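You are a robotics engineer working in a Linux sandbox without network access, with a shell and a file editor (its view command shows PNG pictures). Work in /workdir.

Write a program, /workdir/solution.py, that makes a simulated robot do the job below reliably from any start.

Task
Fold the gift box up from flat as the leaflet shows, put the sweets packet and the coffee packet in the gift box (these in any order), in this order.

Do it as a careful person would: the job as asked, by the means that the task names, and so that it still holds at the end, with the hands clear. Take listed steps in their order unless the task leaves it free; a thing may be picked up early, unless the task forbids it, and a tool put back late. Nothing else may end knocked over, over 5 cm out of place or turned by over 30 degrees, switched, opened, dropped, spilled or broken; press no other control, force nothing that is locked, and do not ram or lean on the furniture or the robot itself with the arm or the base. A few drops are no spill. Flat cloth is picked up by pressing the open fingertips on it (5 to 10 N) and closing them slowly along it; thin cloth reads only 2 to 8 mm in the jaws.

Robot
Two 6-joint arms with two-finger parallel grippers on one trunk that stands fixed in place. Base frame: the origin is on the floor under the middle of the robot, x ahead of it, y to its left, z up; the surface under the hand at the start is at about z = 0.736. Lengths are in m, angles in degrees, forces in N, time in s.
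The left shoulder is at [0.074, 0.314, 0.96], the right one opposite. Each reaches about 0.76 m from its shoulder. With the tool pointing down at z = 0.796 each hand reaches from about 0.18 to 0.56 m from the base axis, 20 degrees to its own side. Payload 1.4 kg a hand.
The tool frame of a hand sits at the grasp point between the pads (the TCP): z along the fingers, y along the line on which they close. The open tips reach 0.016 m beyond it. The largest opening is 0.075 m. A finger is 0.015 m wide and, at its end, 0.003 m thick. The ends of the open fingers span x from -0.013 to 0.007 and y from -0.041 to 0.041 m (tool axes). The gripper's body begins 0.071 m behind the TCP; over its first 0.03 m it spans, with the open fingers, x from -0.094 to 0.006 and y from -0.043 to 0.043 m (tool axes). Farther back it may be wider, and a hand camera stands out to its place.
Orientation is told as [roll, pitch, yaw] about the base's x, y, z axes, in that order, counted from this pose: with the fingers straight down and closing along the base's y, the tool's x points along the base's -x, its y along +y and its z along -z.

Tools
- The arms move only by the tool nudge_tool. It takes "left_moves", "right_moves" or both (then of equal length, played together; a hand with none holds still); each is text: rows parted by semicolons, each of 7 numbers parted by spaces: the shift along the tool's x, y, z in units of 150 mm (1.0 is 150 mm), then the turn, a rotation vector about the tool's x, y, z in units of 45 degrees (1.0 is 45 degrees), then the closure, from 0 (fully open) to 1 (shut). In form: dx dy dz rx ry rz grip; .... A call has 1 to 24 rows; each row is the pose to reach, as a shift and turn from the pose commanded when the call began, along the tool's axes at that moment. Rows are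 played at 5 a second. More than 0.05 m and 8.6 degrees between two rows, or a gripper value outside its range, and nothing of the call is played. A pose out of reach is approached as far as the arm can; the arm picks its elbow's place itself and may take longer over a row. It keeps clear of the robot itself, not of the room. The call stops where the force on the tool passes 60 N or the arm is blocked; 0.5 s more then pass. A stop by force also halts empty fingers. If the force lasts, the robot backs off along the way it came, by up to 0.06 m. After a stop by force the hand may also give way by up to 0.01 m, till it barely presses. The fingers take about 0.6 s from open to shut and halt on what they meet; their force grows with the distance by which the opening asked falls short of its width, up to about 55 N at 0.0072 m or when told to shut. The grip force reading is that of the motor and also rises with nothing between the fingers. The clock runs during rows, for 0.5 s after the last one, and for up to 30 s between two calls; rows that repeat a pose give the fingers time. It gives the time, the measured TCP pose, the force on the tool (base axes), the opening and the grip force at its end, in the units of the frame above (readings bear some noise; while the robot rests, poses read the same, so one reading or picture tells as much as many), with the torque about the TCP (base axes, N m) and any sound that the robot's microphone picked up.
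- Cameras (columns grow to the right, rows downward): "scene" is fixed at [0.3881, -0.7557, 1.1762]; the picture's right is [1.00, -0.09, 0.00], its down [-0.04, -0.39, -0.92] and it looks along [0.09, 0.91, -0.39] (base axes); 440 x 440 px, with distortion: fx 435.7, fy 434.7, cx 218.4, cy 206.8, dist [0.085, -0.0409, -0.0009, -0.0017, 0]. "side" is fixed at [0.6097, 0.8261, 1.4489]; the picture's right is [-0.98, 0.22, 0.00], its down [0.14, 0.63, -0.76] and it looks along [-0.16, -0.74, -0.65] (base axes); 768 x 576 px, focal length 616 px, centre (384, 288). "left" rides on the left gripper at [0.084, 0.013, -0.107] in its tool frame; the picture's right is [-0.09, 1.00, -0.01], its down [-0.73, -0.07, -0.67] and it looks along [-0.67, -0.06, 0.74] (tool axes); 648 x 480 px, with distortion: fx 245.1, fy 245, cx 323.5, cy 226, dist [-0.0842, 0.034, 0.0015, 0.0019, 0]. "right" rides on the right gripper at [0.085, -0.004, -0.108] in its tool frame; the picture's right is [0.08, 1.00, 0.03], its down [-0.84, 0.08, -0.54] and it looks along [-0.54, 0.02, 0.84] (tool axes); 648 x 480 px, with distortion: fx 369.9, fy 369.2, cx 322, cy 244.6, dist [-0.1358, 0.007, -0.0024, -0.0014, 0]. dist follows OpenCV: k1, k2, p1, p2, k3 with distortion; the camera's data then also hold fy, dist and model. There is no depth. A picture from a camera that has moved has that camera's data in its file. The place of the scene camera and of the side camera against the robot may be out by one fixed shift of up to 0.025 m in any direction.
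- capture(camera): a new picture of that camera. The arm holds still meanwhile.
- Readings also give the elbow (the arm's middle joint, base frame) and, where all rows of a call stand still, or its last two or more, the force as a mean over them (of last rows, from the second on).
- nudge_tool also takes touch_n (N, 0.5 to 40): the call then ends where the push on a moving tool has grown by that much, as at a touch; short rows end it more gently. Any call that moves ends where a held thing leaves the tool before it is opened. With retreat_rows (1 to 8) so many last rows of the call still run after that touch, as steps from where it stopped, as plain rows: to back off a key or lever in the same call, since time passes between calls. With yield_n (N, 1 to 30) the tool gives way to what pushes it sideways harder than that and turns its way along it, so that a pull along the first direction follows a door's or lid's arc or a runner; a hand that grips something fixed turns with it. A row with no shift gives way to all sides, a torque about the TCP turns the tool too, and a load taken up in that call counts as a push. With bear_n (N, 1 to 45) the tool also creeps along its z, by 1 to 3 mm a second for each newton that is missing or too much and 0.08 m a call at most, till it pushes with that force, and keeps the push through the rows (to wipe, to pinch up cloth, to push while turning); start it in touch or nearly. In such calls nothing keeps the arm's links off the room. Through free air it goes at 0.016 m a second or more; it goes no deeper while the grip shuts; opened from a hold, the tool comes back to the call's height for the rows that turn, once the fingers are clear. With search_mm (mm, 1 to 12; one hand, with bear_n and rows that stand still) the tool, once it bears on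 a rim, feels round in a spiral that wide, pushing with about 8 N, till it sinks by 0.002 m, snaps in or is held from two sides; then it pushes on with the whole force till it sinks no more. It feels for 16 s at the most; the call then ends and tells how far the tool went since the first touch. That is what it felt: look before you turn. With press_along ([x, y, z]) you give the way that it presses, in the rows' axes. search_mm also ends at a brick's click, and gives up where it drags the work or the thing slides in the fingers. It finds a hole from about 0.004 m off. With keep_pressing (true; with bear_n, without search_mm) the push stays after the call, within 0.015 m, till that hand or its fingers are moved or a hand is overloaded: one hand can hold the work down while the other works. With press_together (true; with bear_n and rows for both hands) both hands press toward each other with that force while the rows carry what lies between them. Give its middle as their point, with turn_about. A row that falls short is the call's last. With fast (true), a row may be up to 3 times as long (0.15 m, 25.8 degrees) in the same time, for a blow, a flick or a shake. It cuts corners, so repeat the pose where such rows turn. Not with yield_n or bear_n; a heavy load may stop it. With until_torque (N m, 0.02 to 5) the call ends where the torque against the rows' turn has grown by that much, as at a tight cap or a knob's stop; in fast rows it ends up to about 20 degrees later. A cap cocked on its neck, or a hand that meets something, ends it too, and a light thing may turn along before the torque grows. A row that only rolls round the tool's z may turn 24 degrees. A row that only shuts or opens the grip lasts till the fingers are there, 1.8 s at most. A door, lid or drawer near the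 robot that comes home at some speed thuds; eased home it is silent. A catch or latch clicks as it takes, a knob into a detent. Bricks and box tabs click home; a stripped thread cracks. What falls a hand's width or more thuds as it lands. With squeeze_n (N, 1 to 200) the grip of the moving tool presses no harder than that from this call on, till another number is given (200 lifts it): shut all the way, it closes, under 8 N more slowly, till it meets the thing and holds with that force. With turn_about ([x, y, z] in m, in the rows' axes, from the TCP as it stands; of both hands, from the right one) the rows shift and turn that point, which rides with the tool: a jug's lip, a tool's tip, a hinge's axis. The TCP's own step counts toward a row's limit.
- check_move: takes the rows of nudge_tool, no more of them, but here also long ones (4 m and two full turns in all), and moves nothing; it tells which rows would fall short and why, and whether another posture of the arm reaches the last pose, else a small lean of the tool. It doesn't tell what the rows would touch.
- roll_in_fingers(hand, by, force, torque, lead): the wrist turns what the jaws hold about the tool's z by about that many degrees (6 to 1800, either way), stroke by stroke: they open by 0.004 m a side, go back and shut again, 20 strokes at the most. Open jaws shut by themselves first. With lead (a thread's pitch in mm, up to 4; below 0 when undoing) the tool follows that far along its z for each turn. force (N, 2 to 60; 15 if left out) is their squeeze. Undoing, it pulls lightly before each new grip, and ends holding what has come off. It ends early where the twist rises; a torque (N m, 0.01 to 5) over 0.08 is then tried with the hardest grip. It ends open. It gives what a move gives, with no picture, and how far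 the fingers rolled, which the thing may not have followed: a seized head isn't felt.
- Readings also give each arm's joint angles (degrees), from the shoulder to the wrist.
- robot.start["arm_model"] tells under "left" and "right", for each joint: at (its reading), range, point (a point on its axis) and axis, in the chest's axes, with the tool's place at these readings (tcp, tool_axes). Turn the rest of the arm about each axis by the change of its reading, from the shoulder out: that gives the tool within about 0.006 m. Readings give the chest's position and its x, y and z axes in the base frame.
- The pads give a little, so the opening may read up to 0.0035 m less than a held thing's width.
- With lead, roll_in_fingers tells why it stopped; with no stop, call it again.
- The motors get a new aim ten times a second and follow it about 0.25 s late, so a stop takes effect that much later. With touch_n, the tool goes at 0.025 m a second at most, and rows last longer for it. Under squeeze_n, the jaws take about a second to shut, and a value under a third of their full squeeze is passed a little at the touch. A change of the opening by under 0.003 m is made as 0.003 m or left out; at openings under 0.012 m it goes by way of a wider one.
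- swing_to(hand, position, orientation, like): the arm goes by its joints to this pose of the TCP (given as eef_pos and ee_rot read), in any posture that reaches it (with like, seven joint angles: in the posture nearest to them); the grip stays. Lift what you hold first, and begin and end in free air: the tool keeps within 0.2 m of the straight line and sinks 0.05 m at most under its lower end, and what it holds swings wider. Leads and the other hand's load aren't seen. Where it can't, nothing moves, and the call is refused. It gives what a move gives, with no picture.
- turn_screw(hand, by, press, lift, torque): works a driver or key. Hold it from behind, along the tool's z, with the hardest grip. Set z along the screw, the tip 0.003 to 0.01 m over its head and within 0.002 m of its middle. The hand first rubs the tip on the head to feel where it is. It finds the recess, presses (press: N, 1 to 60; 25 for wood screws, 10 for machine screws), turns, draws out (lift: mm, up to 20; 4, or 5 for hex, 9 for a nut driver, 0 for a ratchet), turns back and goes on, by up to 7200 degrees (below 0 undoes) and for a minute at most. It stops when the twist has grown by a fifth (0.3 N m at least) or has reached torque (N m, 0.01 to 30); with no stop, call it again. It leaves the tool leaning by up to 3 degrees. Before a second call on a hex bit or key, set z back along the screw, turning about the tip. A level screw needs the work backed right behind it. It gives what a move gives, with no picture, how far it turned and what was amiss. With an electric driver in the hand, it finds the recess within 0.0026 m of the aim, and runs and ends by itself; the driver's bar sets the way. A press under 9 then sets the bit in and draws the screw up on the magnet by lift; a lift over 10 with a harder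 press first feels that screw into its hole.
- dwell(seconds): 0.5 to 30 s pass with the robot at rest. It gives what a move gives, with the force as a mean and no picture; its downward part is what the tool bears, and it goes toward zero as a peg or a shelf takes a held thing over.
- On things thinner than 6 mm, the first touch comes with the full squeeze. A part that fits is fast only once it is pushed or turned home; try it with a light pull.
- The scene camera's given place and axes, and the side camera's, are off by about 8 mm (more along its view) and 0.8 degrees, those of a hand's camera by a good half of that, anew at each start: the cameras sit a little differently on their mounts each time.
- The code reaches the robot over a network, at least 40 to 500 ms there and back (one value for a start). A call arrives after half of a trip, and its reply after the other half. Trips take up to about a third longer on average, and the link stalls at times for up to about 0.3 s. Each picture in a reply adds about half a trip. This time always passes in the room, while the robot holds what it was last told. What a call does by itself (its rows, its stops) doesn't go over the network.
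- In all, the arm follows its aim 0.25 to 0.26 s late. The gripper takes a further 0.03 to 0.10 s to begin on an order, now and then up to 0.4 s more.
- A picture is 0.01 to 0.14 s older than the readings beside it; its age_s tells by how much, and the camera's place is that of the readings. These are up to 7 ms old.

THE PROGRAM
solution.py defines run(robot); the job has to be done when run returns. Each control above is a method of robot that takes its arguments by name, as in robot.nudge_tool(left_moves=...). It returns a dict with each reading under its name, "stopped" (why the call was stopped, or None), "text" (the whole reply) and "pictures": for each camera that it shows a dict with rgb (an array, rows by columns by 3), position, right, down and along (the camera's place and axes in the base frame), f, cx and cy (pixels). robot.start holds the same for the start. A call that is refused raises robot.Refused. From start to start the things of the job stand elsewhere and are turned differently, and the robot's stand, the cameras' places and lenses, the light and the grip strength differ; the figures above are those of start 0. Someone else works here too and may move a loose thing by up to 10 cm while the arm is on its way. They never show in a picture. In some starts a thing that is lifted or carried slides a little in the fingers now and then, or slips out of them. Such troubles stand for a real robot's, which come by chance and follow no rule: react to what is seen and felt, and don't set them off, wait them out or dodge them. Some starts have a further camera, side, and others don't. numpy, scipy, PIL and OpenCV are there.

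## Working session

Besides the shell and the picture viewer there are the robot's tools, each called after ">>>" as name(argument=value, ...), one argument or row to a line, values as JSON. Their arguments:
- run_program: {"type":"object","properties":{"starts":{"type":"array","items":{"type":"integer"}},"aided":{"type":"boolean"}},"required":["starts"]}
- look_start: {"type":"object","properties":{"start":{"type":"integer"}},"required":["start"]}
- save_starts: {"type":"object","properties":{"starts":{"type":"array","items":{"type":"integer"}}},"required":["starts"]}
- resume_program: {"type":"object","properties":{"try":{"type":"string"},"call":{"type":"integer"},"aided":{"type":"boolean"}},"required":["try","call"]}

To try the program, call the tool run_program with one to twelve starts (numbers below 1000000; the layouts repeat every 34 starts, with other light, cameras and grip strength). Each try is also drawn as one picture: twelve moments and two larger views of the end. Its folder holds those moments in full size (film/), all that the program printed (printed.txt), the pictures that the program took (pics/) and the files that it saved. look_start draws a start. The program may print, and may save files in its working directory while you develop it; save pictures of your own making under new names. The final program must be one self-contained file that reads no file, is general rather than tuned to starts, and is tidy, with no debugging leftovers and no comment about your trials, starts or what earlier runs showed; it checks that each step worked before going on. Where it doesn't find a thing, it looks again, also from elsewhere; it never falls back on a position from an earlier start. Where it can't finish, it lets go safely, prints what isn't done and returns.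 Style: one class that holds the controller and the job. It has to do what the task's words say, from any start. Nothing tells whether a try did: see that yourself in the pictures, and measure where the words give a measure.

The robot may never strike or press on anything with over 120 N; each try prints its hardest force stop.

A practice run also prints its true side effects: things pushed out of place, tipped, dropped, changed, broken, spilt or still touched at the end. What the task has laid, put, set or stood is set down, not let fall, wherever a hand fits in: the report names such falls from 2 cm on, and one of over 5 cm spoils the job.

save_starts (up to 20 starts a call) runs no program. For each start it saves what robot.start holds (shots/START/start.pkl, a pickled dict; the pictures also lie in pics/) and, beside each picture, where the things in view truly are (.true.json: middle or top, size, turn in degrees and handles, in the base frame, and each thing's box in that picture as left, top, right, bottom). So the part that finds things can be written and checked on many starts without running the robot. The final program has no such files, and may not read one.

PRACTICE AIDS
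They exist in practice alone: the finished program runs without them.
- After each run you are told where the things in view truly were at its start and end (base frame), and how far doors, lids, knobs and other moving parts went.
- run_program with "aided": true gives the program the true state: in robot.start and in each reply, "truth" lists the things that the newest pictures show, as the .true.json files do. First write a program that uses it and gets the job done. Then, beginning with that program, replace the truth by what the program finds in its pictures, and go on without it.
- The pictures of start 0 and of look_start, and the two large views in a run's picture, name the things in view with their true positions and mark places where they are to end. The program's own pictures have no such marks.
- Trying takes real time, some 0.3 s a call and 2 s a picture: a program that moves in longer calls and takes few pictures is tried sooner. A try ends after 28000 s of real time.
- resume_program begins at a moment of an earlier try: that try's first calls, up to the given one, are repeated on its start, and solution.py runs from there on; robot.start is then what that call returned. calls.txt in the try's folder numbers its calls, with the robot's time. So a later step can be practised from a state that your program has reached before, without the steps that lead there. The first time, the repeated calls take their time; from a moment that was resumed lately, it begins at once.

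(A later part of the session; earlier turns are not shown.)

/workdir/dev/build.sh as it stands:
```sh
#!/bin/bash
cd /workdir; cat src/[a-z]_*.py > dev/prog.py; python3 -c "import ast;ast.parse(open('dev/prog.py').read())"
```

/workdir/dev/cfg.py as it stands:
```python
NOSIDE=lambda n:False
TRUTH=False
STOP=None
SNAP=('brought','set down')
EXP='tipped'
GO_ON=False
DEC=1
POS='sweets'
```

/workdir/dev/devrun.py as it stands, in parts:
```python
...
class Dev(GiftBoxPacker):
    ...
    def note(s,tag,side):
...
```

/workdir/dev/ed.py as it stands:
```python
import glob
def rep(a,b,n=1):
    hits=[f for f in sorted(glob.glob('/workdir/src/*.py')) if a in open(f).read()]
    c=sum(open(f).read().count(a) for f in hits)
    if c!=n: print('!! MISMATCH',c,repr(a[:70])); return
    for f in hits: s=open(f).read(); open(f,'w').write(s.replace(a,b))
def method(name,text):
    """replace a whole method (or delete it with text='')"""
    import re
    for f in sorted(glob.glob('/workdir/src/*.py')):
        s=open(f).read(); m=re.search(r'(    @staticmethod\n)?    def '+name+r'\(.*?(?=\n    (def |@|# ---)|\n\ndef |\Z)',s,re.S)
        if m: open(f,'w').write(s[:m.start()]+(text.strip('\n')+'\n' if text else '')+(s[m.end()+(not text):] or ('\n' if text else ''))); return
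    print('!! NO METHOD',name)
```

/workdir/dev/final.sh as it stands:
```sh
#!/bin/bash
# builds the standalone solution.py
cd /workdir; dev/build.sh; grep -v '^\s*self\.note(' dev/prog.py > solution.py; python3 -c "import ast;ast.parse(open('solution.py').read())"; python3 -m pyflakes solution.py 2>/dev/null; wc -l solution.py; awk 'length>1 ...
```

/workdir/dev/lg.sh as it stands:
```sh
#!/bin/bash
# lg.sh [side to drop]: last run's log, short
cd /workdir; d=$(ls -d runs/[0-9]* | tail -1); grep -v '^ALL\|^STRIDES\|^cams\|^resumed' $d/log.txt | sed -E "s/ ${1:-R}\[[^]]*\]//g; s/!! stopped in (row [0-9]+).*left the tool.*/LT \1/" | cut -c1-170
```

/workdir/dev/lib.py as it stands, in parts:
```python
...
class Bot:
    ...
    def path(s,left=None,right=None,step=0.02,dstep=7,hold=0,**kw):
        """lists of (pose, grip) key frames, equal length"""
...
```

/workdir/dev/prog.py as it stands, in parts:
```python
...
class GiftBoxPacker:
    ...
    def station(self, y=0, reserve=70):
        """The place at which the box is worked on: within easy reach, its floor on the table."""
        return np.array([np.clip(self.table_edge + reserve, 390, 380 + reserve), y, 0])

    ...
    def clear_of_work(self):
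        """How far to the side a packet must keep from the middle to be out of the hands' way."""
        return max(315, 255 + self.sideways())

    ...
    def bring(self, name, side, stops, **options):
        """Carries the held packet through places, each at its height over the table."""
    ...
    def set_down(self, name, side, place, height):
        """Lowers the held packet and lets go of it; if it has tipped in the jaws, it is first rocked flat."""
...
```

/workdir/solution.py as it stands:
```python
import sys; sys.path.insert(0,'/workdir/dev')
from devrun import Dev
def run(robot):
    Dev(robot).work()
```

>>> resume_program(
  try="141_start189",
  call=569,
  aided=true,
)

```text
start 189: the program ran to its end; ended at 1226 s after 183 calls; force stops 0; side effects: none; picture: runs/145_start189/film.png
truly, at the start (base frame, m): gift box middle [0.496, -0.136, 0.738], turned 57.0 degrees; sweets packet middle [0.616, 0.179, 0.751], turned -137.0 degrees; gift box inside top [0.493, -0.133, 0.74], turned 57.0 degrees; coffee packet middle [0.678, -0.342, 0.753], turned 69.0 degrees; gift box left inner wall middle [0.385, -0.304, 0.738], turned to 0.0 degrees (shut 90.0, open 0.0); gift box left wall top middle [0.403, -0.278, 0.738], turned to 0.0 degrees (shut 90.0, open 0.0); gift box left outer wall middle [0.421, -0.25, 0.738], turned to 0.0 degrees (shut 90.0, open 0.0); gift box left front ear middle [0.501, -0.3, 0.738], turned to 0.0 degrees (shut 90.0, open 0.0); gift box left back ear middle [0.344, -0.196, 0.738], turned to 0.0 degrees (shut 90.0, open 0.0)
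truly, at the end (base frame, m): gift box middle [0.388, -0.005, 0.738], turned 89.0 degrees; sweets packet middle [0.384, 0.044, 0.754], turned -2.0 degrees; gift box inside top [0.384, -0.005, 0.739], turned 89.0 degrees; coffee packet middle [0.387, -0.053, 0.755], turned -2.0 degrees; gift box left wall top middle [0.385, -0.111, 0.796], turned to 88.8 degrees (shut 90.0, open 0.0); gift box right wall top middle [0.39, 0.1, 0.796], turned to 89.8 degrees (shut 90.0, open 0.0); gift box left outer wall middle [0.385, -0.114, 0.767], turned to 89.5 degrees (shut 90.0, open 0.0); gift box right outer wall middle [0.39, 0.103, 0.767], turned to 89.5 degrees (shut 90.0, open 0.0); gift box left inner wall middle [0.385, -0.107, 0.768], turned to 90.5 degrees (shut 90.0, open 0.0); gift box left front ear middle [0.422, -0.111, 0.766], turned to 89.6 degrees (shut 90.0, open 0.0); gift box right inner wall middle [0.39, 0.096, 0.767], turned to 89.5 degrees (shut 90.0, open 0.0); gift box left back ear middle [0.348, -0.109, 0.766], turned to 89.6 degrees (shut 90.0, open 0.0); gift box right back ear middle [0.353, 0.101, 0.766], turned to 89.6 degrees (shut 90.0, open 0.0); gift box right front ear middle [0.427, 0.099, 0.766], turned to 89.6 degrees (shut 90.0, open 0.0); gift box front wall middle [0.454, -0.007, 0.767], turned to 89.3 degrees (shut 90.0, open 0.0); gift box back wall middle [0.321, -0.004, 0.767], turned to 89.5 degrees (shut 90.0, open 0.0)
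truly, parts that move: gift box left inner wall turns from 90 (shut) to 0 (open) degrees: 0 at the start, 0 to 108.9 on the way, 90.5 at the end; gift box left wall top turns from 90 (shut) to 0 (open) degrees: 0 at the start, 0 to 98.2 on the way, 88.8 at the end; gift box left outer wall turns from 90 (shut) to 0 (open) degrees: 0 at the start, 0 to 89.9 on the way, 89.5 at the end; gift box left front ear turns from 90 (shut) to 0 (open) degrees: 0 at the start, 0 to 161.2 on the way, 89.6 at the end; gift box left back ear turns from 90 (shut) to 0 (open) degrees: 0 at the start, -25.4 to 149.3 on the way, 89.6 at the end; gift box right back ear turns from 90 (shut) to 0 (open) degrees: 0 at the start, -25.4 to 143.2 on the way, 89.6 at the end; gift box back wall turns from 90 (shut) to 0 (open) degrees: 0 at the start, 0 to 147.7 on the way, 89.5 at the end; gift box right outer wall turns from 90 (shut) to 0 (open) degrees: 0 at the start, 0 to 90.4 on the way, 89.5 at the end
```

```bash
cd /workdir && dev/lg.sh '[LRW]' | grep -v "inbox\|^look\|^find" | cut -c1-135 | head -44
```

```text
  0[cover 0.21] 975s s[382,187,69]t65 c[453,-365,17]t0 |l [-5,187,96] lag[0,0,0] F[0,1,-6] w52 g2.4
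  1[brought] 979s s[357,362,68]t62 c[453,-365,17]t0 |l [-39,365,95] lag[-2,3,-6] F[6,1,-4] w52 g2.4
  2[brought] 986s s[463,365,37]t153 c[453,-365,17]t0 |l [106,369,26] lag[-7,-1,-17] F[-8,-1,0] w52 g2.0
  3[brought] 988s s[465,365,35]t155 c[453,-365,17]t0 |l [108,370,23] lag[-9,-2,-18] F[0,-1,2] w52 g2.4
  4[brought] 993s s[464,367,27]t166 c[453,-365,17]t0 |l [107,373,15] lag[-8,-5,-10] F[9,1,-4] w52 g2.3
  5[set down] 993s s[464,367,27]t166 c[453,-365,17]t0 |l [107,373,15] lag[-8,-5,-10] F[9,1,-4] w52 g2.3
== 8 packing the packets
under19 sweets [455,370,0] 0.84 err[-9,3,-1] tilt166
  9[lowered] 1024s m[0,0,0] |l [65,374,20] lag[-3,2,-1] F[1,0,2] w75 g0.0
  10[gripped] 1069s s[465,367,14]t180 c[453,-365,16]t0 |l [66,378,10] lag[-3,-2,-1] F[0,0,4] w52 g7.5
  11[brought] 1076s s[391,186,94]t180 c[453,-365,16]t0 |l [-1,192,93] lag[1,-2,6] F[0,1,-6] w52 g2.7
  12[cover 0.90 0.90] 1076s s[389,187,94]t180 c[453,-365,16]t0 |l [-1,192,93] lag[1,-2,6] F[0,1,-6] w52 g2.7
  13[brought] 1079s s[387,35,95]t179 c[453,-365,16]t0 |l [0,40,95] lag[0,5,5] F[-6,5,-2] w52 g2.5
  14[brought] 1084s s[383,46,21]t179 c[453,-365,15]t0 |l [-3,51,21] lag[3,-6,0] F[-1,-1,1] w52 g2.7
  15[brought] 1086s s[384,44,16]t180 c[453,-365,15]t0 |l [-4,46,15] lag[4,-1,-7] F[-1,1,6] w52 g2.3
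  16[set down] 1086s s[384,44,16]t180 c[453,-365,15]t0 |l [-4,46,15] lag[4,-1,-7] F[-1,1,6] w52 g2.3
== 19 packing the packets
under26 coffee [450,-364,3] 0.79 err[-3,1,3]
  20[lowered] 1113s m[0,0,0] |r [76,-360,21] lag[-2,3,-2] F[0,0,2] w75 g0.1
  21[gripped] 1199s s[384,44,17]t180 c[453,-365,16]t0 |r [75,-357,10] lag[-1,-1,-1] F[-1,0,4] w45 g6.0
  22[brought] 1205s s[384,44,16]t180 c[388,-196,104]t0 |r [4,-190,99] lag[-4,0,0] F[0,0,-4] w44 g2.9
  23[cover 0.55 0.49] 1205s s[384,44,16]t180 c[383,-197,103]t1 |r [4,-190,99] lag[-4,0,0] F[0,0,-4] w44 g2.9
  24[brought] 1209s s[384,44,16]t180 c[386,-48,102]t0 |r [-2,-41,98] lag[2,-4,2] F[-5,-5,-2] w44 g3.7
  25[brought] 1214s s[384,44,16]t180 c[385,-54,26]t1 |r [-1,-50,21] lag[1,5,0] F[0,0,2] w44 g3.7
  26[brought] 1216s s[384,44,16]t180 c[387,-53,18]t0 |r [-2,-47,12] lag[2,2,-4] F[0,0,4] w44 g3.2
  27[set down] 1216s s[384,44,16]t180 c[387,-53,18]t0 |r [-2,-47,12] lag[2,2,-4] F[0,0,4] w44 g3.2
```

```bash
cd /workdir && cat > tmp/e.py <<'E'
import sys; sys.path.insert(0,'/workdir/dev')
from ed import *
method('lay_flat','''
    def lay_flat(self, name, side, height):
        """Draws a packet that hangs by one end slantwise down, so that it trails on the table until it lies flat."""
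        spot = self.station(side * (self.clear_of_work() + 53))
        self.bring(name, side, [(self.packets[name], height), (spot + 130 * X, height)])
        self.bring(name, side, [(spot, 0)], step=6)
        self.set_down(name, side, spot, 0)
''')
E
python3 tmp/e.py; dev/build.sh
```

```text
(no output)
```

>>> resume_program(
  try="141_start189",
  call=569,
  aided=true,
)

```text
start 189: the program ran to its end; ended at 1247 s after 197 calls; force stops 0; side effects: none; picture: runs/146_start189/film.png
truly, at the start (base frame, m): gift box middle [0.496, -0.136, 0.738], turned 57.0 degrees; sweets packet middle [0.616, 0.179, 0.751], turned -137.0 degrees; gift box inside top [0.493, -0.133, 0.74], turned 57.0 degrees; coffee packet middle [0.678, -0.342, 0.753], turned 69.0 degrees; gift box left inner wall middle [0.385, -0.304, 0.738], turned to 0.0 degrees (shut 90.0, open 0.0); gift box left wall top middle [0.403, -0.278, 0.738], turned to 0.0 degrees (shut 90.0, open 0.0); gift box left outer wall middle [0.421, -0.25, 0.738], turned to 0.0 degrees (shut 90.0, open 0.0); gift box left front ear middle [0.501, -0.3, 0.738], turned to 0.0 degrees (shut 90.0, open 0.0); gift box left back ear middle [0.344, -0.196, 0.738], turned to 0.0 degrees (shut 90.0, open 0.0)
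truly, at the end (base frame, m): gift box middle [0.387, -0.005, 0.738], turned 89.0 degrees; sweets packet middle [0.385, 0.041, 0.754], turned 178.0 degrees; gift box inside top [0.383, -0.005, 0.739], turned 89.0 degrees; coffee packet middle [0.387, -0.05, 0.755], turned -2.0 degrees; gift box left wall top middle [0.384, -0.11, 0.796], turned to 88.8 degrees (shut 90.0, open 0.0); gift box right wall top middle [0.389, 0.101, 0.796], turned to 89.8 degrees (shut 90.0, open 0.0); gift box left outer wall middle [0.384, -0.113, 0.767], turned to 89.5 degrees (shut 90.0, open 0.0); gift box right outer wall middle [0.389, 0.104, 0.767], turned to 89.5 degrees (shut 90.0, open 0.0); gift box left inner wall middle [0.384, -0.106, 0.768], turned to 90.5 degrees (shut 90.0, open 0.0); gift box right inner wall middle [0.389, 0.097, 0.767], turned to 89.5 degrees (shut 90.0, open 0.0); gift box left front ear middle [0.421, -0.111, 0.766], turned to 89.6 degrees (shut 90.0, open 0.0); gift box left back ear middle [0.347, -0.109, 0.766], turned to 89.6 degrees (shut 90.0, open 0.0); gift box right back ear middle [0.352, 0.101, 0.766], turned to 89.6 degrees (shut 90.0, open 0.0); gift box right front ear middle [0.426, 0.1, 0.766], turned to 89.6 degrees (shut 90.0, open 0.0); gift box front wall middle [0.454, -0.006, 0.767], turned to 89.3 degrees (shut 90.0, open 0.0); gift box back wall middle [0.32, -0.003, 0.767], turned to 89.5 degrees (shut 90.0, open 0.0)
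truly, parts that move: gift box left inner wall turns from 90 (shut) to 0 (open) degrees: 0 at the start, 0 to 90.5 on the way, 90.5 at the end; gift box left wall top turns from 90 (shut) to 0 (open) degrees: 0 at the start, 0 to 88.8 on the way, 88.8 at the end; gift box left outer wall turns from 90 (shut) to 0 (open) degrees: 0 at the start, 0 to 89.5 on the way, 89.5 at the end; gift box left front ear turns from 90 (shut) to 0 (open) degrees: 0 at the start, 0 to 89.6 on the way, 89.6 at the end; gift box left back ear turns from 90 (shut) to 0 (open) degrees: 0 at the start, 0 to 89.6 on the way, 89.6 at the end; gift box right wall top turns from 90 (shut) to 0 (open) degrees: 89.8 at the start, 89.8 to 89.8 on the way, 89.8 at the end; gift box right outer wall turns from 90 (shut) to 0 (open) degrees: 89.5 at the start, 89.5 to 89.5 on the way, 89.5 at the end; gift box right inner wall turns from 90 (shut) to 0 (open) degrees: 89.5 at the start, 89.5 to 89.5 on the way, 89.5 at the end
```

```bash
cd /workdir && dev/lg.sh '[LRW]' | grep -v "inbox\|^look\|^find" | cut -c1-135 | head -20
```

```text
  0[cover 0.21] 975s s[382,187,69]t65 c[453,-365,17]t0 |l [-5,187,96] lag[0,0,0] F[0,1,-6] w52 g2.4
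  1[brought] 979s s[528,365,77]t61 c[453,-365,17]t0 |l [132,370,103] lag[-3,-2,-14] F[-9,-1,-3] w52 g2.4
  2[brought] 986s s[445,360,15]t0 c[453,-365,17]t0 |l [20,364,27] lag[-21,4,-18] F[6,-1,0] w52 g2.0
  3[brought] 988s s[444,360,15]t0 c[453,-365,17]t0 |l [19,364,25] lag[-20,4,-20] F[0,-2,5] w52 g2.5
  4[brought] 993s s[445,365,15]t0 c[453,-365,17]t0 |l [20,368,21] lag[-21,0,-16] F[7,1,-2] w52 g2.5
  5[set down] 993s s[445,365,15]t0 c[453,-365,17]t0 |l [20,368,21] lag[-21,0,-16] F[7,1,-2] w52 g2.5
== 8 packing the packets
under19 sweets [435,368,0] 0.84 err[-10,3,-1]
  9[lowered] 1024s m[0,0,0] |l [46,371,20] lag[-4,2,-1] F[0,0,3] w75 g0.1
  10[gripped] 1068s s[445,365,14]t0 c[453,-365,16]t0 |l [45,375,10] lag[-3,-2,-1] F[0,-1,4] w52 g8.0
  11[brought] 1075s s[395,185,98]t0 c[453,-365,16]t0 |l [3,190,95] lag[-3,0,4] F[0,1,-6] w52 g6.1
  12[cover 0.90 0.89] 1075s s[390,186,97]t2 c[453,-365,16]t0 |l [3,190,95] lag[-3,0,4] F[0,1,-6] w52 g6.1
  13[brought] 1078s s[387,40,99]t1 c[453,-365,16]t0 |l [0,44,96] lag[0,1,4] F[-5,6,-2] w52 g6.7
  14[brought] 1083s s[384,43,22]t1 c[453,-365,15]t0 |l [-2,47,19] lag[2,-3,2] F[0,-2,1] w52 g6.5
  15[brought] 1085s s[385,41,16]t0 c[453,-365,15]t0 |l [-1,45,13] lag[1,0,-5] F[-2,-1,6] w52 g6.0
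  16[set down] 1085s s[385,41,16]t0 c[453,-365,15]t0 |l [-1,45,13] lag[1,0,-5] F[-2,-1,6] w52 g6.0
== 19 packing the packets
under26 coffee [450,-364,0] 0.81 err[-3,1,0]
  20[lowered] 1112s m[0,0,0] |r [77,-361,22] lag[-3,2,-3] F[0,0,2] w75 g0.1
  21[gripped] 1219s s[385,41,17]t0 c[453,-364,16]t0 |r [77,-358,11] lag[-2,-1,-2] F[1,-1,3] w44 g5.6
```

```bash
cd /workdir && sed -i "s/^EXP=.*/EXP=None/; s/^SNAP=.*/SNAP=()/" dev/cfg.py && dev/final.sh && cp solution.py tmp/cand_147.py && grep -c "note(" solution.py; python3 -c "import solution" && diff tmp/fallback_140.py solution.py | grep -c '^[<>]'; rm -rf __pycache__
```

```text
1643 solution.py
0
66
```

>>> run_program(
  starts=[194,195,196,197,198,199,200,201,202,203,214,223],
)

```text
start 194: the program ran to its end; ended at 1099 s after 667 calls; force stops 1, the hardest at 60 N; side effects: none; picture: runs/147_start194/film.png
truly, at the start (base frame, m): gift box middle [0.415, -0.119, 0.746], turned -1.0 degrees; sweets packet middle [0.52, 0.222, 0.76], turned 110.0 degrees; gift box inside top [0.415, -0.115, 0.747], turned -1.0 degrees; coffee packet middle [0.377, -0.386, 0.762], turned -15.0 degrees; gift box left front ear middle [0.278, -0.21, 0.746], turned to 0.0 degrees (shut 90.0, open 0.0); gift box front wall middle [0.413, -0.215, 0.746], turned to 0.0 degrees (shut 90.0, open 0.0); gift box left outer wall middle [0.278, -0.116, 0.746], turned to 0.0 degrees (shut 90.0, open 0.0); gift box left wall top middle [0.245, -0.115, 0.746], turned to 0.0 degrees (shut 90.0, open 0.0); gift box left inner wall middle [0.214, -0.114, 0.746], turned to 0.0 degrees (shut 90.0, open 0.0); gift box left back ear middle [0.283, -0.022, 0.746], turned to 0.0 degrees (shut 90.0, open 0.0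); gift box back wall middle [0.418, -0.024, 0.746], turned to 0.0 degrees (shut 90.0, open 0.0); gift box right front ear middle [0.548, -0.217, 0.746], turned to 0.0 degrees (shut 90.0, open 0.0); gift box right outer wall middle [0.553, -0.123, 0.746], turned to 0.0 degrees (shut 90.0, open 0.0); gift box right wall top middle [0.585, -0.123, 0.746], turned to 0.0 degrees (shut 90.0, open 0.0); gift box right back ear middle [0.552, -0.028, 0.746], turned to 0.0 degrees (shut 90.0, open 0.0); gift box right inner wall middle [0.617, -0.124, 0.746], turned to 0.0 degrees (shut 90.0, open 0.0)
truly, at the end (base frame, m): gift box middle [0.378, 0.001, 0.746], turned 92.0 degrees; sweets packet middle [0.372, 0.047, 0.763], turned -178.0 degrees; coffee packet middle [0.374, -0.046, 0.765], turned 2.0 degrees; gift box left wall top middle [0.382, -0.104, 0.804], turned to 87.1 degrees (shut 90.0, open 0.0); gift box right wall top middle [0.375, 0.106, 0.804], turned to 91.8 degrees (shut 90.0, open 0.0); gift box left outer wall middle [0.382, -0.108, 0.775], turned to 89.5 degrees (shut 90.0, open 0.0); gift box left inner wall middle [0.382, -0.1, 0.775], turned to 92.2 degrees (shut 90.0, open 0.0); gift box right outer wall middle [0.375, 0.109, 0.775], turned to 89.5 degrees (shut 90.0, open 0.0); gift box left back ear middle [0.345, -0.106, 0.774], turned to 89.6 degrees (shut 90.0, open 0.0); gift box left front ear middle [0.419, -0.103, 0.774], turned to 89.6 degrees (shut 90.0, open 0.0); gift box right inner wall middle [0.375, 0.102, 0.775], turned to 87.5 degrees (shut 90.0, open 0.0); gift box right front ear middle [0.412, 0.107, 0.774], turned to 89.6 degrees (shut 90.0, open 0.0); gift box right back ear middle [0.338, 0.105, 0.774], turned to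 89.6 degrees (shut 90.0, open 0.0); gift box back wall middle [0.312, -0.002, 0.775], turned to 89.4 degrees (shut 90.0, open 0.0); gift box front wall middle [0.445, 0.003, 0.775], turned to 89.4 degrees (shut 90.0, open 0.0); leaflet middle [0.769, 0.058, 0.877], turned -92.0 degrees
truly, parts that move: gift box left front ear turns from 90 (shut) to 0 (open) degrees: 0 at the start, 0 to 157.7 on the way, 89.6 at the end; gift box front wall turns from 90 (shut) to 0 (open) degrees: 0 at the start, 0 to 109.3 on the way, 89.4 at the end; gift box left outer wall turns from 90 (shut) to 0 (open) degrees: 0 at the start, 0 to 90.5 on the way, 89.5 at the end; gift box left wall top turns from 90 (shut) to 0 (open) degrees: 0 at the start, 0 to 88.6 on the way, 87.1 at the end; gift box left inner wall turns from 90 (shut) to 0 (open) degrees: 0 at the start, 0 to 107.5 on the way, 92.2 at the end; gift box left back ear turns from 90 (shut) to 0 (open) degrees: 0 at the start, -27.8 to 143.1 on the way, 89.6 at the end; gift box back wall turns from 90 (shut) to 0 (open) degrees: 0 at the start, 0 to 148.4 on the way, 89.4 at the end; gift box right front ear turns from 90 (shut) to 0 (open) degrees: 0 at the start, 0 to 155.4 on the way, 89.6 at the end
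Setback with raising the long walls: the wall has slipped out of the jaws
Setback with raising the long walls: stopped in row 1 (right hand): the force on the tool passed its limit at 60 N (the readings are from after the stop); the commanded pose is now the measured one
The box is folded and both packets are in it.

start 195: the program ran to its end; ended at 928 s after 540 calls; force stops 0; side effects: none; picture: runs/147_start195/film.png
truly, at the start (base frame, m): gift box middle [0.41, -0.206, 0.748], turned -103.0 degrees; sweets packet middle [0.509, 0.112, 0.762], turned -115.0 degrees; gift box inside top [0.414, -0.207, 0.75], turned -103.0 degrees; coffee packet middle [0.292, -0.464, 0.763], turned -51.0 degrees; gift box right front ear middle [0.287, -0.315, 0.748], turned to 0.0 degrees (shut 90.0, open 0.0); gift box right wall top middle [0.371, -0.371, 0.748], turned to 0.0 degrees (shut 90.0, open 0.0); gift box right outer wall middle [0.379, -0.34, 0.748], turned to 0.0 degrees (shut 90.0, open 0.0); gift box right inner wall middle [0.364, -0.402, 0.748], turned to 0.0 degrees (shut 90.0, open 0.0); gift box right back ear middle [0.471, -0.358, 0.748], turned to 0.0 degrees (shut 90.0, open 0.0); gift box front wall middle [0.317, -0.184, 0.748], turned to 0.0 degrees (shut 90.0, open 0.0); gift box back wall middle [0.503, -0.228, 0.748], turned to 0.0 degrees (shut 90.0, open 0.0); gift box left front ear middle [0.349, -0.053, 0.748], turned to 0.0 degrees (shut 90.0, open 0.0); gift box left outer wall middle [0.442, -0.072, 0.748], turned to 0.0 degrees (shut 90.0, open 0.0); gift box left back ear middle [0.533, -0.096, 0.748], turned to 0.0 degrees (shut 90.0, open 0.0); gift box left wall top middle [0.449, -0.04, 0.748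], turned to 0.0 degrees (shut 90.0, open 0.0); gift box left inner wall middle [0.457, -0.009, 0.748], turned to 0.0 degrees (shut 90.0, open 0.0)
truly, at the end (base frame, m): gift box middle [0.385, 0.006, 0.748], turned -90.0 degrees; sweets packet middle [0.383, 0.052, 0.765], turned -180.0 degrees; gift box inside top [0.389, 0.006, 0.75], turned -90.0 degrees; coffee packet middle [0.382, -0.04, 0.766], turned -2.0 degrees; gift box right wall top middle [0.385, -0.1, 0.807], turned to 89.1 degrees (shut 90.0, open 0.0); gift box left wall top middle [0.385, 0.111, 0.807], turned to 87.0 degrees (shut 90.0, open 0.0); gift box right outer wall middle [0.385, -0.103, 0.778], turned to 89.5 degrees (shut 90.0, open 0.0); gift box right inner wall middle [0.385, -0.096, 0.778], turned to 90.2 degrees (shut 90.0, open 0.0); gift box right back ear middle [0.422, -0.099, 0.777], turned to 89.6 degrees (shut 90.0, open 0.0); gift box left outer wall middle [0.385, 0.114, 0.778], turned to 89.5 degrees (shut 90.0, open 0.0); gift box right front ear middle [0.348, -0.1, 0.777], turned to 89.6 degrees (shut 90.0, open 0.0); gift box left inner wall middle [0.385, 0.107, 0.778], turned to 92.3 degrees (shut 90.0, open 0.0); gift box left front ear middle [0.348, 0.111, 0.777], turned to 89.6 degrees (shut 90.0, open 0.0); gift box left back ear middle [0.422, 0.111, 0.777], turned to 89.6 degrees (shut 90.0, open 0.0); gift box back wall middle [0.452, 0.006, 0.778], turned to 89.2 degrees (shut 90.0, open 0.0); gift box front wall middle [0.318, 0.006, 0.778], turned to 89.4 degrees (shut 90.0, open 0.0)
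truly, parts that move: gift box right front ear turns from 90 (shut) to 0 (open) degrees: 0 at the start, -17.3 to 151.7 on the way, 89.6 at the end; gift box right wall top turns from 90 (shut) to 0 (open) degrees: 0 at the start, 0 to 99.4 on the way, 89.1 at the end; gift box right outer wall turns from 90 (shut) to 0 (open) degrees: 0 at the start, 0 to 90.4 on the way, 89.5 at the end; gift box right inner wall turns from 90 (shut) to 0 (open) degrees: 0 at the start, 0 to 105 on the way, 90.2 at the end; gift box right back ear turns from 90 (shut) to 0 (open) degrees: 0 at the start, 0 to 156.1 on the way, 89.6 at the end; gift box front wall turns from 90 (shut) to 0 (open) degrees: 0 at the start, 0 to 144.8 on the way, 89.4 at the end; gift box back wall turns from 90 (shut) to 0 (open) degrees: 0 at the start, 0 to 112.5 on the way, 89.2 at the end; gift box left front ear turns from 90 (shut) to 0 (open) degrees: 0 at the start, -17.3 to 143.4 on the way, 89.6 at the end
The box is folded and both packets are in it.

start 196: the program ran to its end; ended at 593 s after 384 calls; force stops 0; side effects: none; picture: runs/147_start196/film.png
truly, at the start (base frame, m): gift box middle [0.365, -0.008, 0.737], turned -106.0 degrees; sweets packet middle [0.428, 0.265, 0.749], turned 166.0 degrees; gift box inside top [0.369, -0.009, 0.738], turned -106.0 degrees; coffee packet middle [0.432, -0.356, 0.751], turned -33.0 degrees; gift box left front ear middle [0.312, 0.147, 0.737], turned to 0.0 degrees (shut 90.0, open 0.0); gift box left outer wall middle [0.403, 0.124, 0.737], turned to 0.0 degrees (shut 90.0, open 0.0); gift box front wall middle [0.273, 0.018, 0.737], turned to 0.0 degrees (shut 90.0, open 0.0); gift box left wall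 top middle [0.412, 0.155, 0.737], turned to 0.0 degrees (shut 90.0, open 0.0); gift box left inner wall middle [0.421, 0.186, 0.737], turned to 0.0 degrees (shut 90.0, open 0.0); gift box left back ear middle [0.493, 0.095, 0.737], turned to 0.0 degrees (shut 90.0, open 0.0); gift box back wall middle [0.457, -0.035, 0.737], turned to 0.0 degrees (shut 90.0, open 0.0); gift box right front ear middle [0.237, -0.111, 0.737], turned to 0.0 degrees (shut 90.0, open 0.0); gift box right outer wall middle [0.327, -0.14, 0.737], turned to 0.0 degrees (shut 90.0, open 0.0); gift box right wall top middle [0.318, -0.171, 0.737], turned to 0.0 degrees (shut 90.0, open 0.0); gift box right back ear middle [0.418, -0.164, 0.737], turned to 0.0 degrees (shut 90.0, open 0.0); gift box right inner wall middle [0.309, -0.202, 0.737], turned to 0.0 degrees (shut 90.0, open 0.0)
truly, at the end (base frame, m): gift box middle [0.375, -0.006, 0.737], turned -93.0 degrees; sweets packet middle [0.386, 0.359, 0.749], turned 180.0 degrees; gift box inside top [0.379, -0.006, 0.738], turned -93.0 degrees; coffee packet middle [0.385, -0.369, 0.751], turned 0.0 degrees; gift box right back ear middle [0.448, -0.144, 0.761], turned to 0.1 degrees (shut 90.0, open 0.0); gift box back wall middle [0.455, -0.01, 0.762], turned to 62.3 degrees (shut 90.0, open 0.0); gift box right outer wall middle [0.368, -0.144, 0.737], turned to 0.1 degrees (shut 90.0, open 0.0); gift box right wall top middle [0.367, -0.176, 0.737], turned to -0.0 degrees (shut 90.0, open 0.0); gift box right inner wall middle [0.365, -0.208, 0.737], turned to -0.0 degrees (shut 90.0, open 0.0); gift box left inner wall middle [0.384, 0.195, 0.737], turned to -0.0 degrees (shut 90.0, open 0.0); gift box left wall top middle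 [0.383, 0.163, 0.737], turned to -0.0 degrees (shut 90.0, open 0.0); gift box left back ear middle [0.46, 0.125, 0.761], turned to 0.0 degrees (shut 90.0, open 0.0); gift box left outer wall middle [0.381, 0.131, 0.737], turned to 0.2 degrees (shut 90.0, open 0.0); gift box left front ear middle [0.295, 0.132, 0.756], turned to 0.1 degrees (shut 90.0, open 0.0); gift box right front ear middle [0.283, -0.137, 0.756], turned to 0.2 degrees (shut 90.0, open 0.0); gift box front wall middle [0.288, -0.002, 0.757], turned to 44.9 degrees (shut 90.0, open 0.0)
truly, parts that move: gift box left front ear turns from 90 (shut) to 0 (open) degrees: 0 at the start, 0 to 0.1 on the way, 0.1 at the end; gift box left outer wall turns from 90 (shut) to 0 (open) degrees: 0 at the start, 0 to 1.6 on the way, 0.2 at the end; gift box front wall turns from 90 (shut) to 0 (open) degrees: 0 at the start, 0 to 81.8 on the way, 44.9 at the end; gift box left wall top turns from 90 (shut) to 0 (open) degrees: 0 at the start, 0 to 0 on the way, -0 at the end; gift box left inner wall turns from 90 (shut) to 0 (open) degrees: 0 at the start, 0 to 0 on the way, -0 at the end; gift box left back ear turns from 90 (shut) to 0 (open) degrees: 0 at the start, 0 to 0 on the way, 0 at the end; gift box back wall turns from 90 (shut) to 0 (open) degrees: 0 at the start, 0 to 112.9 on the way, 62.3 at the end; gift box right front ear turns from 90 (shut) to 0 (open) degrees: 0 at the start, 0 to 0.4 on the way, 0.2 at the end
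Stopped: creasing the near wall did not succeed. Not done: raise walls, fold ears, fold ends, pack packets

start 197: the program ran to its end; ended at 1042 s after 638 calls; force stops 0; side effects: none; picture: runs/147_start197/film.png
truly, at the start (base frame, m): gift box middle [0.452, -0.063, 0.733], turned -60.0 degrees; sweets packet middle [0.336, 0.217, 0.747], turned -155.0 degrees; gift box inside top [0.456, -0.061, 0.734], turned -60.0 degrees; coffee packet middle [0.491, -0.456, 0.749], turned 62.0 degrees; gift box left wall top middle [0.367, 0.084, 0.733], turned to 0.0 degrees (shut 90.0, open 0.0); gift box left inner wall middle [0.351, 0.111, 0.733], turned to 0.0 degrees (shut 90.0, open 0.0); gift box left outer wall middle [0.383, 0.056, 0.733], turned to 0.0 degrees (shut 90.0, open 0.0); gift box left front ear middle [0.303, 0.006, 0.733], turned to 0.0 degrees (shut 90.0, open 0.0); gift box front wall middle [0.369, -0.111, 0.733], turned to 0.0 degrees (shut 90.0, open 0.0); gift box right front ear middle [0.438, -0.227, 0.733], turned to 0.0 degrees (shut 90.0, open 0.0); gift box left back ear middle [0.466, 0.1, 0.733], turned to 0.0 degrees (shut 90.0, open 0.0); gift box right outer wall middle [0.521, -0.182, 0.733], turned to 0.0 degrees (shut 90.0, open 0.0); gift box right wall top middle [0.537, -0.21, 0.733], turned to 0.0 degrees (shut 90.0, open 0.0); gift box right inner wall middle [0.553, -0.238, 0.733], turned to 0.0 degrees (shut 90.0, open 0.0); gift box back wall middle [0.535, -0.015, 0.733], turned to 0.0 degrees (shut 90.0, open 0.0); gift box right back ear middle [0.601, -0.133, 0.733], turned to 0.0 degrees (shut 90.0, open 0.0)
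truly, at the end (base frame, m): gift box middle [0.379, 0.001, 0.733], turned -91.0 degrees; sweets packet middle [0.376, 0.046, 0.75], turned -180.0 degrees; gift box inside top [0.383, 0.001, 0.734], turned -91.0 degrees; coffee packet middle [0.374, -0.046, 0.752], turned -1.0 degrees; gift box right wall top middle [0.378, -0.104, 0.791], turned to 88.4 degrees (shut 90.0, open 0.0); gift box left wall top middle [0.38, 0.106, 0.791], turned to 91.5 degrees (shut 90.0, open 0.0); gift box right outer wall middle [0.378, -0.107, 0.762], turned to 89.5 degrees (shut 90.0, open 0.0); gift box right inner wall middle [0.378, -0.1, 0.762], turned to 90.9 degrees (shut 90.0, open 0.0); gift box left outer wall middle [0.38, 0.11, 0.762], turned to 89.5 degrees (shut 90.0, open 0.0); gift box right back ear middle [0.415, -0.105, 0.761], turned to 89.6 degrees (shut 90.0, open 0.0); gift box right front ear middle [0.341, -0.104, 0.761], turned to 89.6 degrees (shut 90.0, open 0.0); gift box left inner wall middle [0.38, 0.102, 0.762], turned to 87.8 degrees (shut 90.0, open 0.0); gift box left front ear middle [0.343, 0.107, 0.761], turned to 89.6 degrees (shut 90.0, open 0.0); gift box left back ear middle [0.417, 0.106, 0.761], turned to 89.6 degrees (shut 90.0, open 0.0); gift box back wall middle [0.446, 0.0, 0.762], turned to 89.4 degrees (shut 90.0, open 0.0); gift box front wall middle [0.312, 0.002, 0.762], turned to 89.4 degrees (shut 90.0, open 0.0)
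truly, parts that move: gift box left wall top turns from 90 (shut) to 0 (open) degrees: 0 at the start, 0 to 98.7 on the way, 91.5 at the end; gift box left inner wall turns from 90 (shut) to 0 (open) degrees: 0 at the start, 0 to 106.5 on the way, 87.8 at the end; gift box left outer wall turns from 90 (shut) to 0 (open) degrees: 0 at the start, 0 to 90.4 on the way, 89.5 at the end; gift box left front ear turns from 90 (shut) to 0 (open) degrees: 0 at the start, -27.8 to 146 on the way, 89.6 at the end; gift box front wall turns from 90 (shut) to 0 (open) degrees: 0 at the start, 0 to 148.6 on the way, 89.4 at the end; gift box right front ear turns from 90 (shut) to 0 (open) degrees: 0 at the start, -27.8 to 145.7 on the way, 89.6 at the end; gift box left back ear turns from 90 (shut) to 0 (open) degrees: 0 at the start, 0 to 155.1 on the way, 89.6 at the end; gift box right outer wall turns from 90 (shut) to 0 (open) degrees: 0 at the start, 0 to 90.4 on the way, 89.5 at the end
Setback with packing the packets: the sweets packet has slipped out
The box is folded and both packets are in it.

start 198: the program ran to its end; ended at 1075 s after 642 calls; force stops 0; side effects: none; picture: runs/147_start198/film.png
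truly, at the start (base frame, m): gift box middle [0.306, 0.099, 0.74], turned -82.0 degrees; sweets packet middle [0.424, 0.45, 0.753], turned 28.0 degrees; gift box inside top [0.31, 0.099, 0.742], turned -82.0 degrees; coffee packet middle [0.63, -0.187, 0.755], turned 85.0 degrees; gift box left inner wall middle [0.28, 0.299, 0.74], turned to 0.0 degrees (shut 90.0, open 0.0); gift box left wall top middle [0.284, 0.267, 0.74], turned to 0.0 degrees (shut 90.0, open 0.0); gift box right inner wall middle [0.333, -0.101, 0.74], turned to 0.0 degrees (shut 90.0, open 0.0); gift box left outer wall middle [0.288, 0.235, 0.74], turned to 0.0 degrees (shut 90.0, open 0.0); gift box left front ear middle [0.195, 0.22, 0.74], turned to 0.0 degrees (shut 90.0, open 0.0); gift box right wall top middle [0.329, -0.07, 0.74], turned to 0.0 degrees (shut 90.0, open 0.0); gift box left back ear middle [0.382, 0.245, 0.74], turned to 0.0 degrees (shut 90.0, open 0.0); gift box right front ear middle [0.231, -0.047, 0.74], turned to 0.0 degrees (shut 90.0, open 0.0); gift box right outer wall middle [0.325, -0.038, 0.74], turned to 0.0 degrees (shut 90.0, open 0.0)
truly, at the end (base frame, m): gift box middle [0.382, 0.002, 0.74], turned -90.0 degrees; sweets packet middle [0.379, 0.051, 0.756], turned 0.0 degrees; gift box inside top [0.386, 0.002, 0.742], turned -90.0 degrees; coffee packet middle [0.382, -0.044, 0.758], turned -1.0 degrees; gift box right wall top middle [0.381, -0.103, 0.798], turned to 89.2 degrees (shut 90.0, open 0.0); gift box left wall top middle [0.383, 0.107, 0.798], turned to 89.0 degrees (shut 90.0, open 0.0); gift box right outer wall middle [0.381, -0.106, 0.769], turned to 89.5 degrees (shut 90.0, open 0.0); gift box left outer wall middle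 [0.383, 0.111, 0.769], turned to 89.5 degrees (shut 90.0, open 0.0); gift box right inner wall middle [0.381, -0.099, 0.77], turned to 90.1 degrees (shut 90.0, open 0.0); gift box left inner wall middle [0.383, 0.104, 0.77], turned to 90.3 degrees (shut 90.0, open 0.0); gift box right back ear middle [0.418, -0.103, 0.768], turned to 89.6 degrees (shut 90.0, open 0.0); gift box right front ear middle [0.344, -0.103, 0.768], turned to 89.6 degrees (shut 90.0, open 0.0); gift box left back ear middle [0.42, 0.107, 0.768], turned to 89.6 degrees (shut 90.0, open 0.0); gift box left front ear middle [0.346, 0.108, 0.768], turned to 89.6 degrees (shut 90.0, open 0.0); gift box back wall middle [0.449, 0.002, 0.769], turned to 89.3 degrees (shut 90.0, open 0.0); gift box front wall middle [0.315, 0.003, 0.769], turned to 89.4 degrees (shut 90.0, open 0.0)
truly, parts that move: gift box left inner wall turns from 90 (shut) to 0 (open) degrees: 0 at the start, 0 to 107.5 on the way, 90.3 at the end; gift box left wall top turns from 90 (shut) to 0 (open) degrees: 0 at the start, 0 to 98.6 on the way, 89 at the end; gift box right inner wall turns from 90 (shut) to 0 (open) degrees: 0 at the start, 0 to 109.3 on the way, 90.1 at the end; gift box left outer wall turns from 90 (shut) to 0 (open) degrees: 0 at the start, 0 to 90.4 on the way, 89.5 at the end; gift box left front ear turns from 90 (shut) to 0 (open) degrees: 0 at the start, -31.2 to 147.7 on the way, 89.6 at the end; gift box right wall top turns from 90 (shut) to 0 (open) degrees: 0 at the start, 0 to 98.7 on the way, 89.2 at the end; gift box left back ear turns from 90 (shut) to 0 (open) degrees: 0 at the start, -0.1 to 155.7 on the way, 89.6 at the end; gift box right front ear turns from 90 (shut) to 0 (open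) degrees: 0 at the start, -31.2 to 150.6 on the way, 89.6 at the end
Setback with raising the long walls: the wall has slipped out of the jaws
The box is folded and both packets are in it.

start 199: the program ran to its end; ended at 820 s after 584 calls; force stops 0; side effects: none; picture: runs/147_start199/film.png
truly, at the start (base frame, m): gift box middle [0.439, -0.029, 0.739], turned -73.0 degrees; sweets packet middle [0.351, 0.266, 0.753], turned 11.0 degrees; gift box inside top [0.443, -0.028, 0.74], turned -73.0 degrees; coffee packet middle [0.348, -0.41, 0.755], turned -43.0 degrees; gift box left front ear middle [0.309, 0.071, 0.739], turned to 0.0 degrees (shut 90.0, open 0.0); gift box left wall top middle [0.388, 0.133, 0.739], turned to 0.0 degrees (shut 90.0, open 0.0); gift box left inner wall middle [0.379, 0.163, 0.739], turned to 0.0 degrees (shut 90.0, open 0.0); gift box left outer wall middle [0.398, 0.102, 0.739], turned to 0.0 degrees (shut 90.0, open 0.0); gift box right front ear middle [0.389, -0.186, 0.739], turned to 0.0 degrees (shut 90.0, open 0.0); gift box front wall middle [0.348, -0.058, 0.739], turned to 0.0 degrees (shut 90.0, open 0.0); gift box left back ear middle [0.489, 0.128, 0.739], turned to 0.0 degrees (shut 90.0, open 0.0); gift box right outer wall middle [0.48, -0.16, 0.739], turned to 0.0 degrees (shut 90.0, open 0.0); gift box right wall top middle [0.49, -0.191, 0.739], turned to 0.0 degrees (shut 90.0, open 0.0); gift box right inner wall middle [0.499, -0.222, 0.739], turned to 0.0 degrees (shut 90.0, open 0.0); gift box back wall middle [0.53, -0.001, 0.739], turned to 0.0 degrees (shut 90.0, open 0.0); gift box right back ear middle [0.569, -0.129, 0.739], turned to 0.0 degrees (shut 90.0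, open 0.0)
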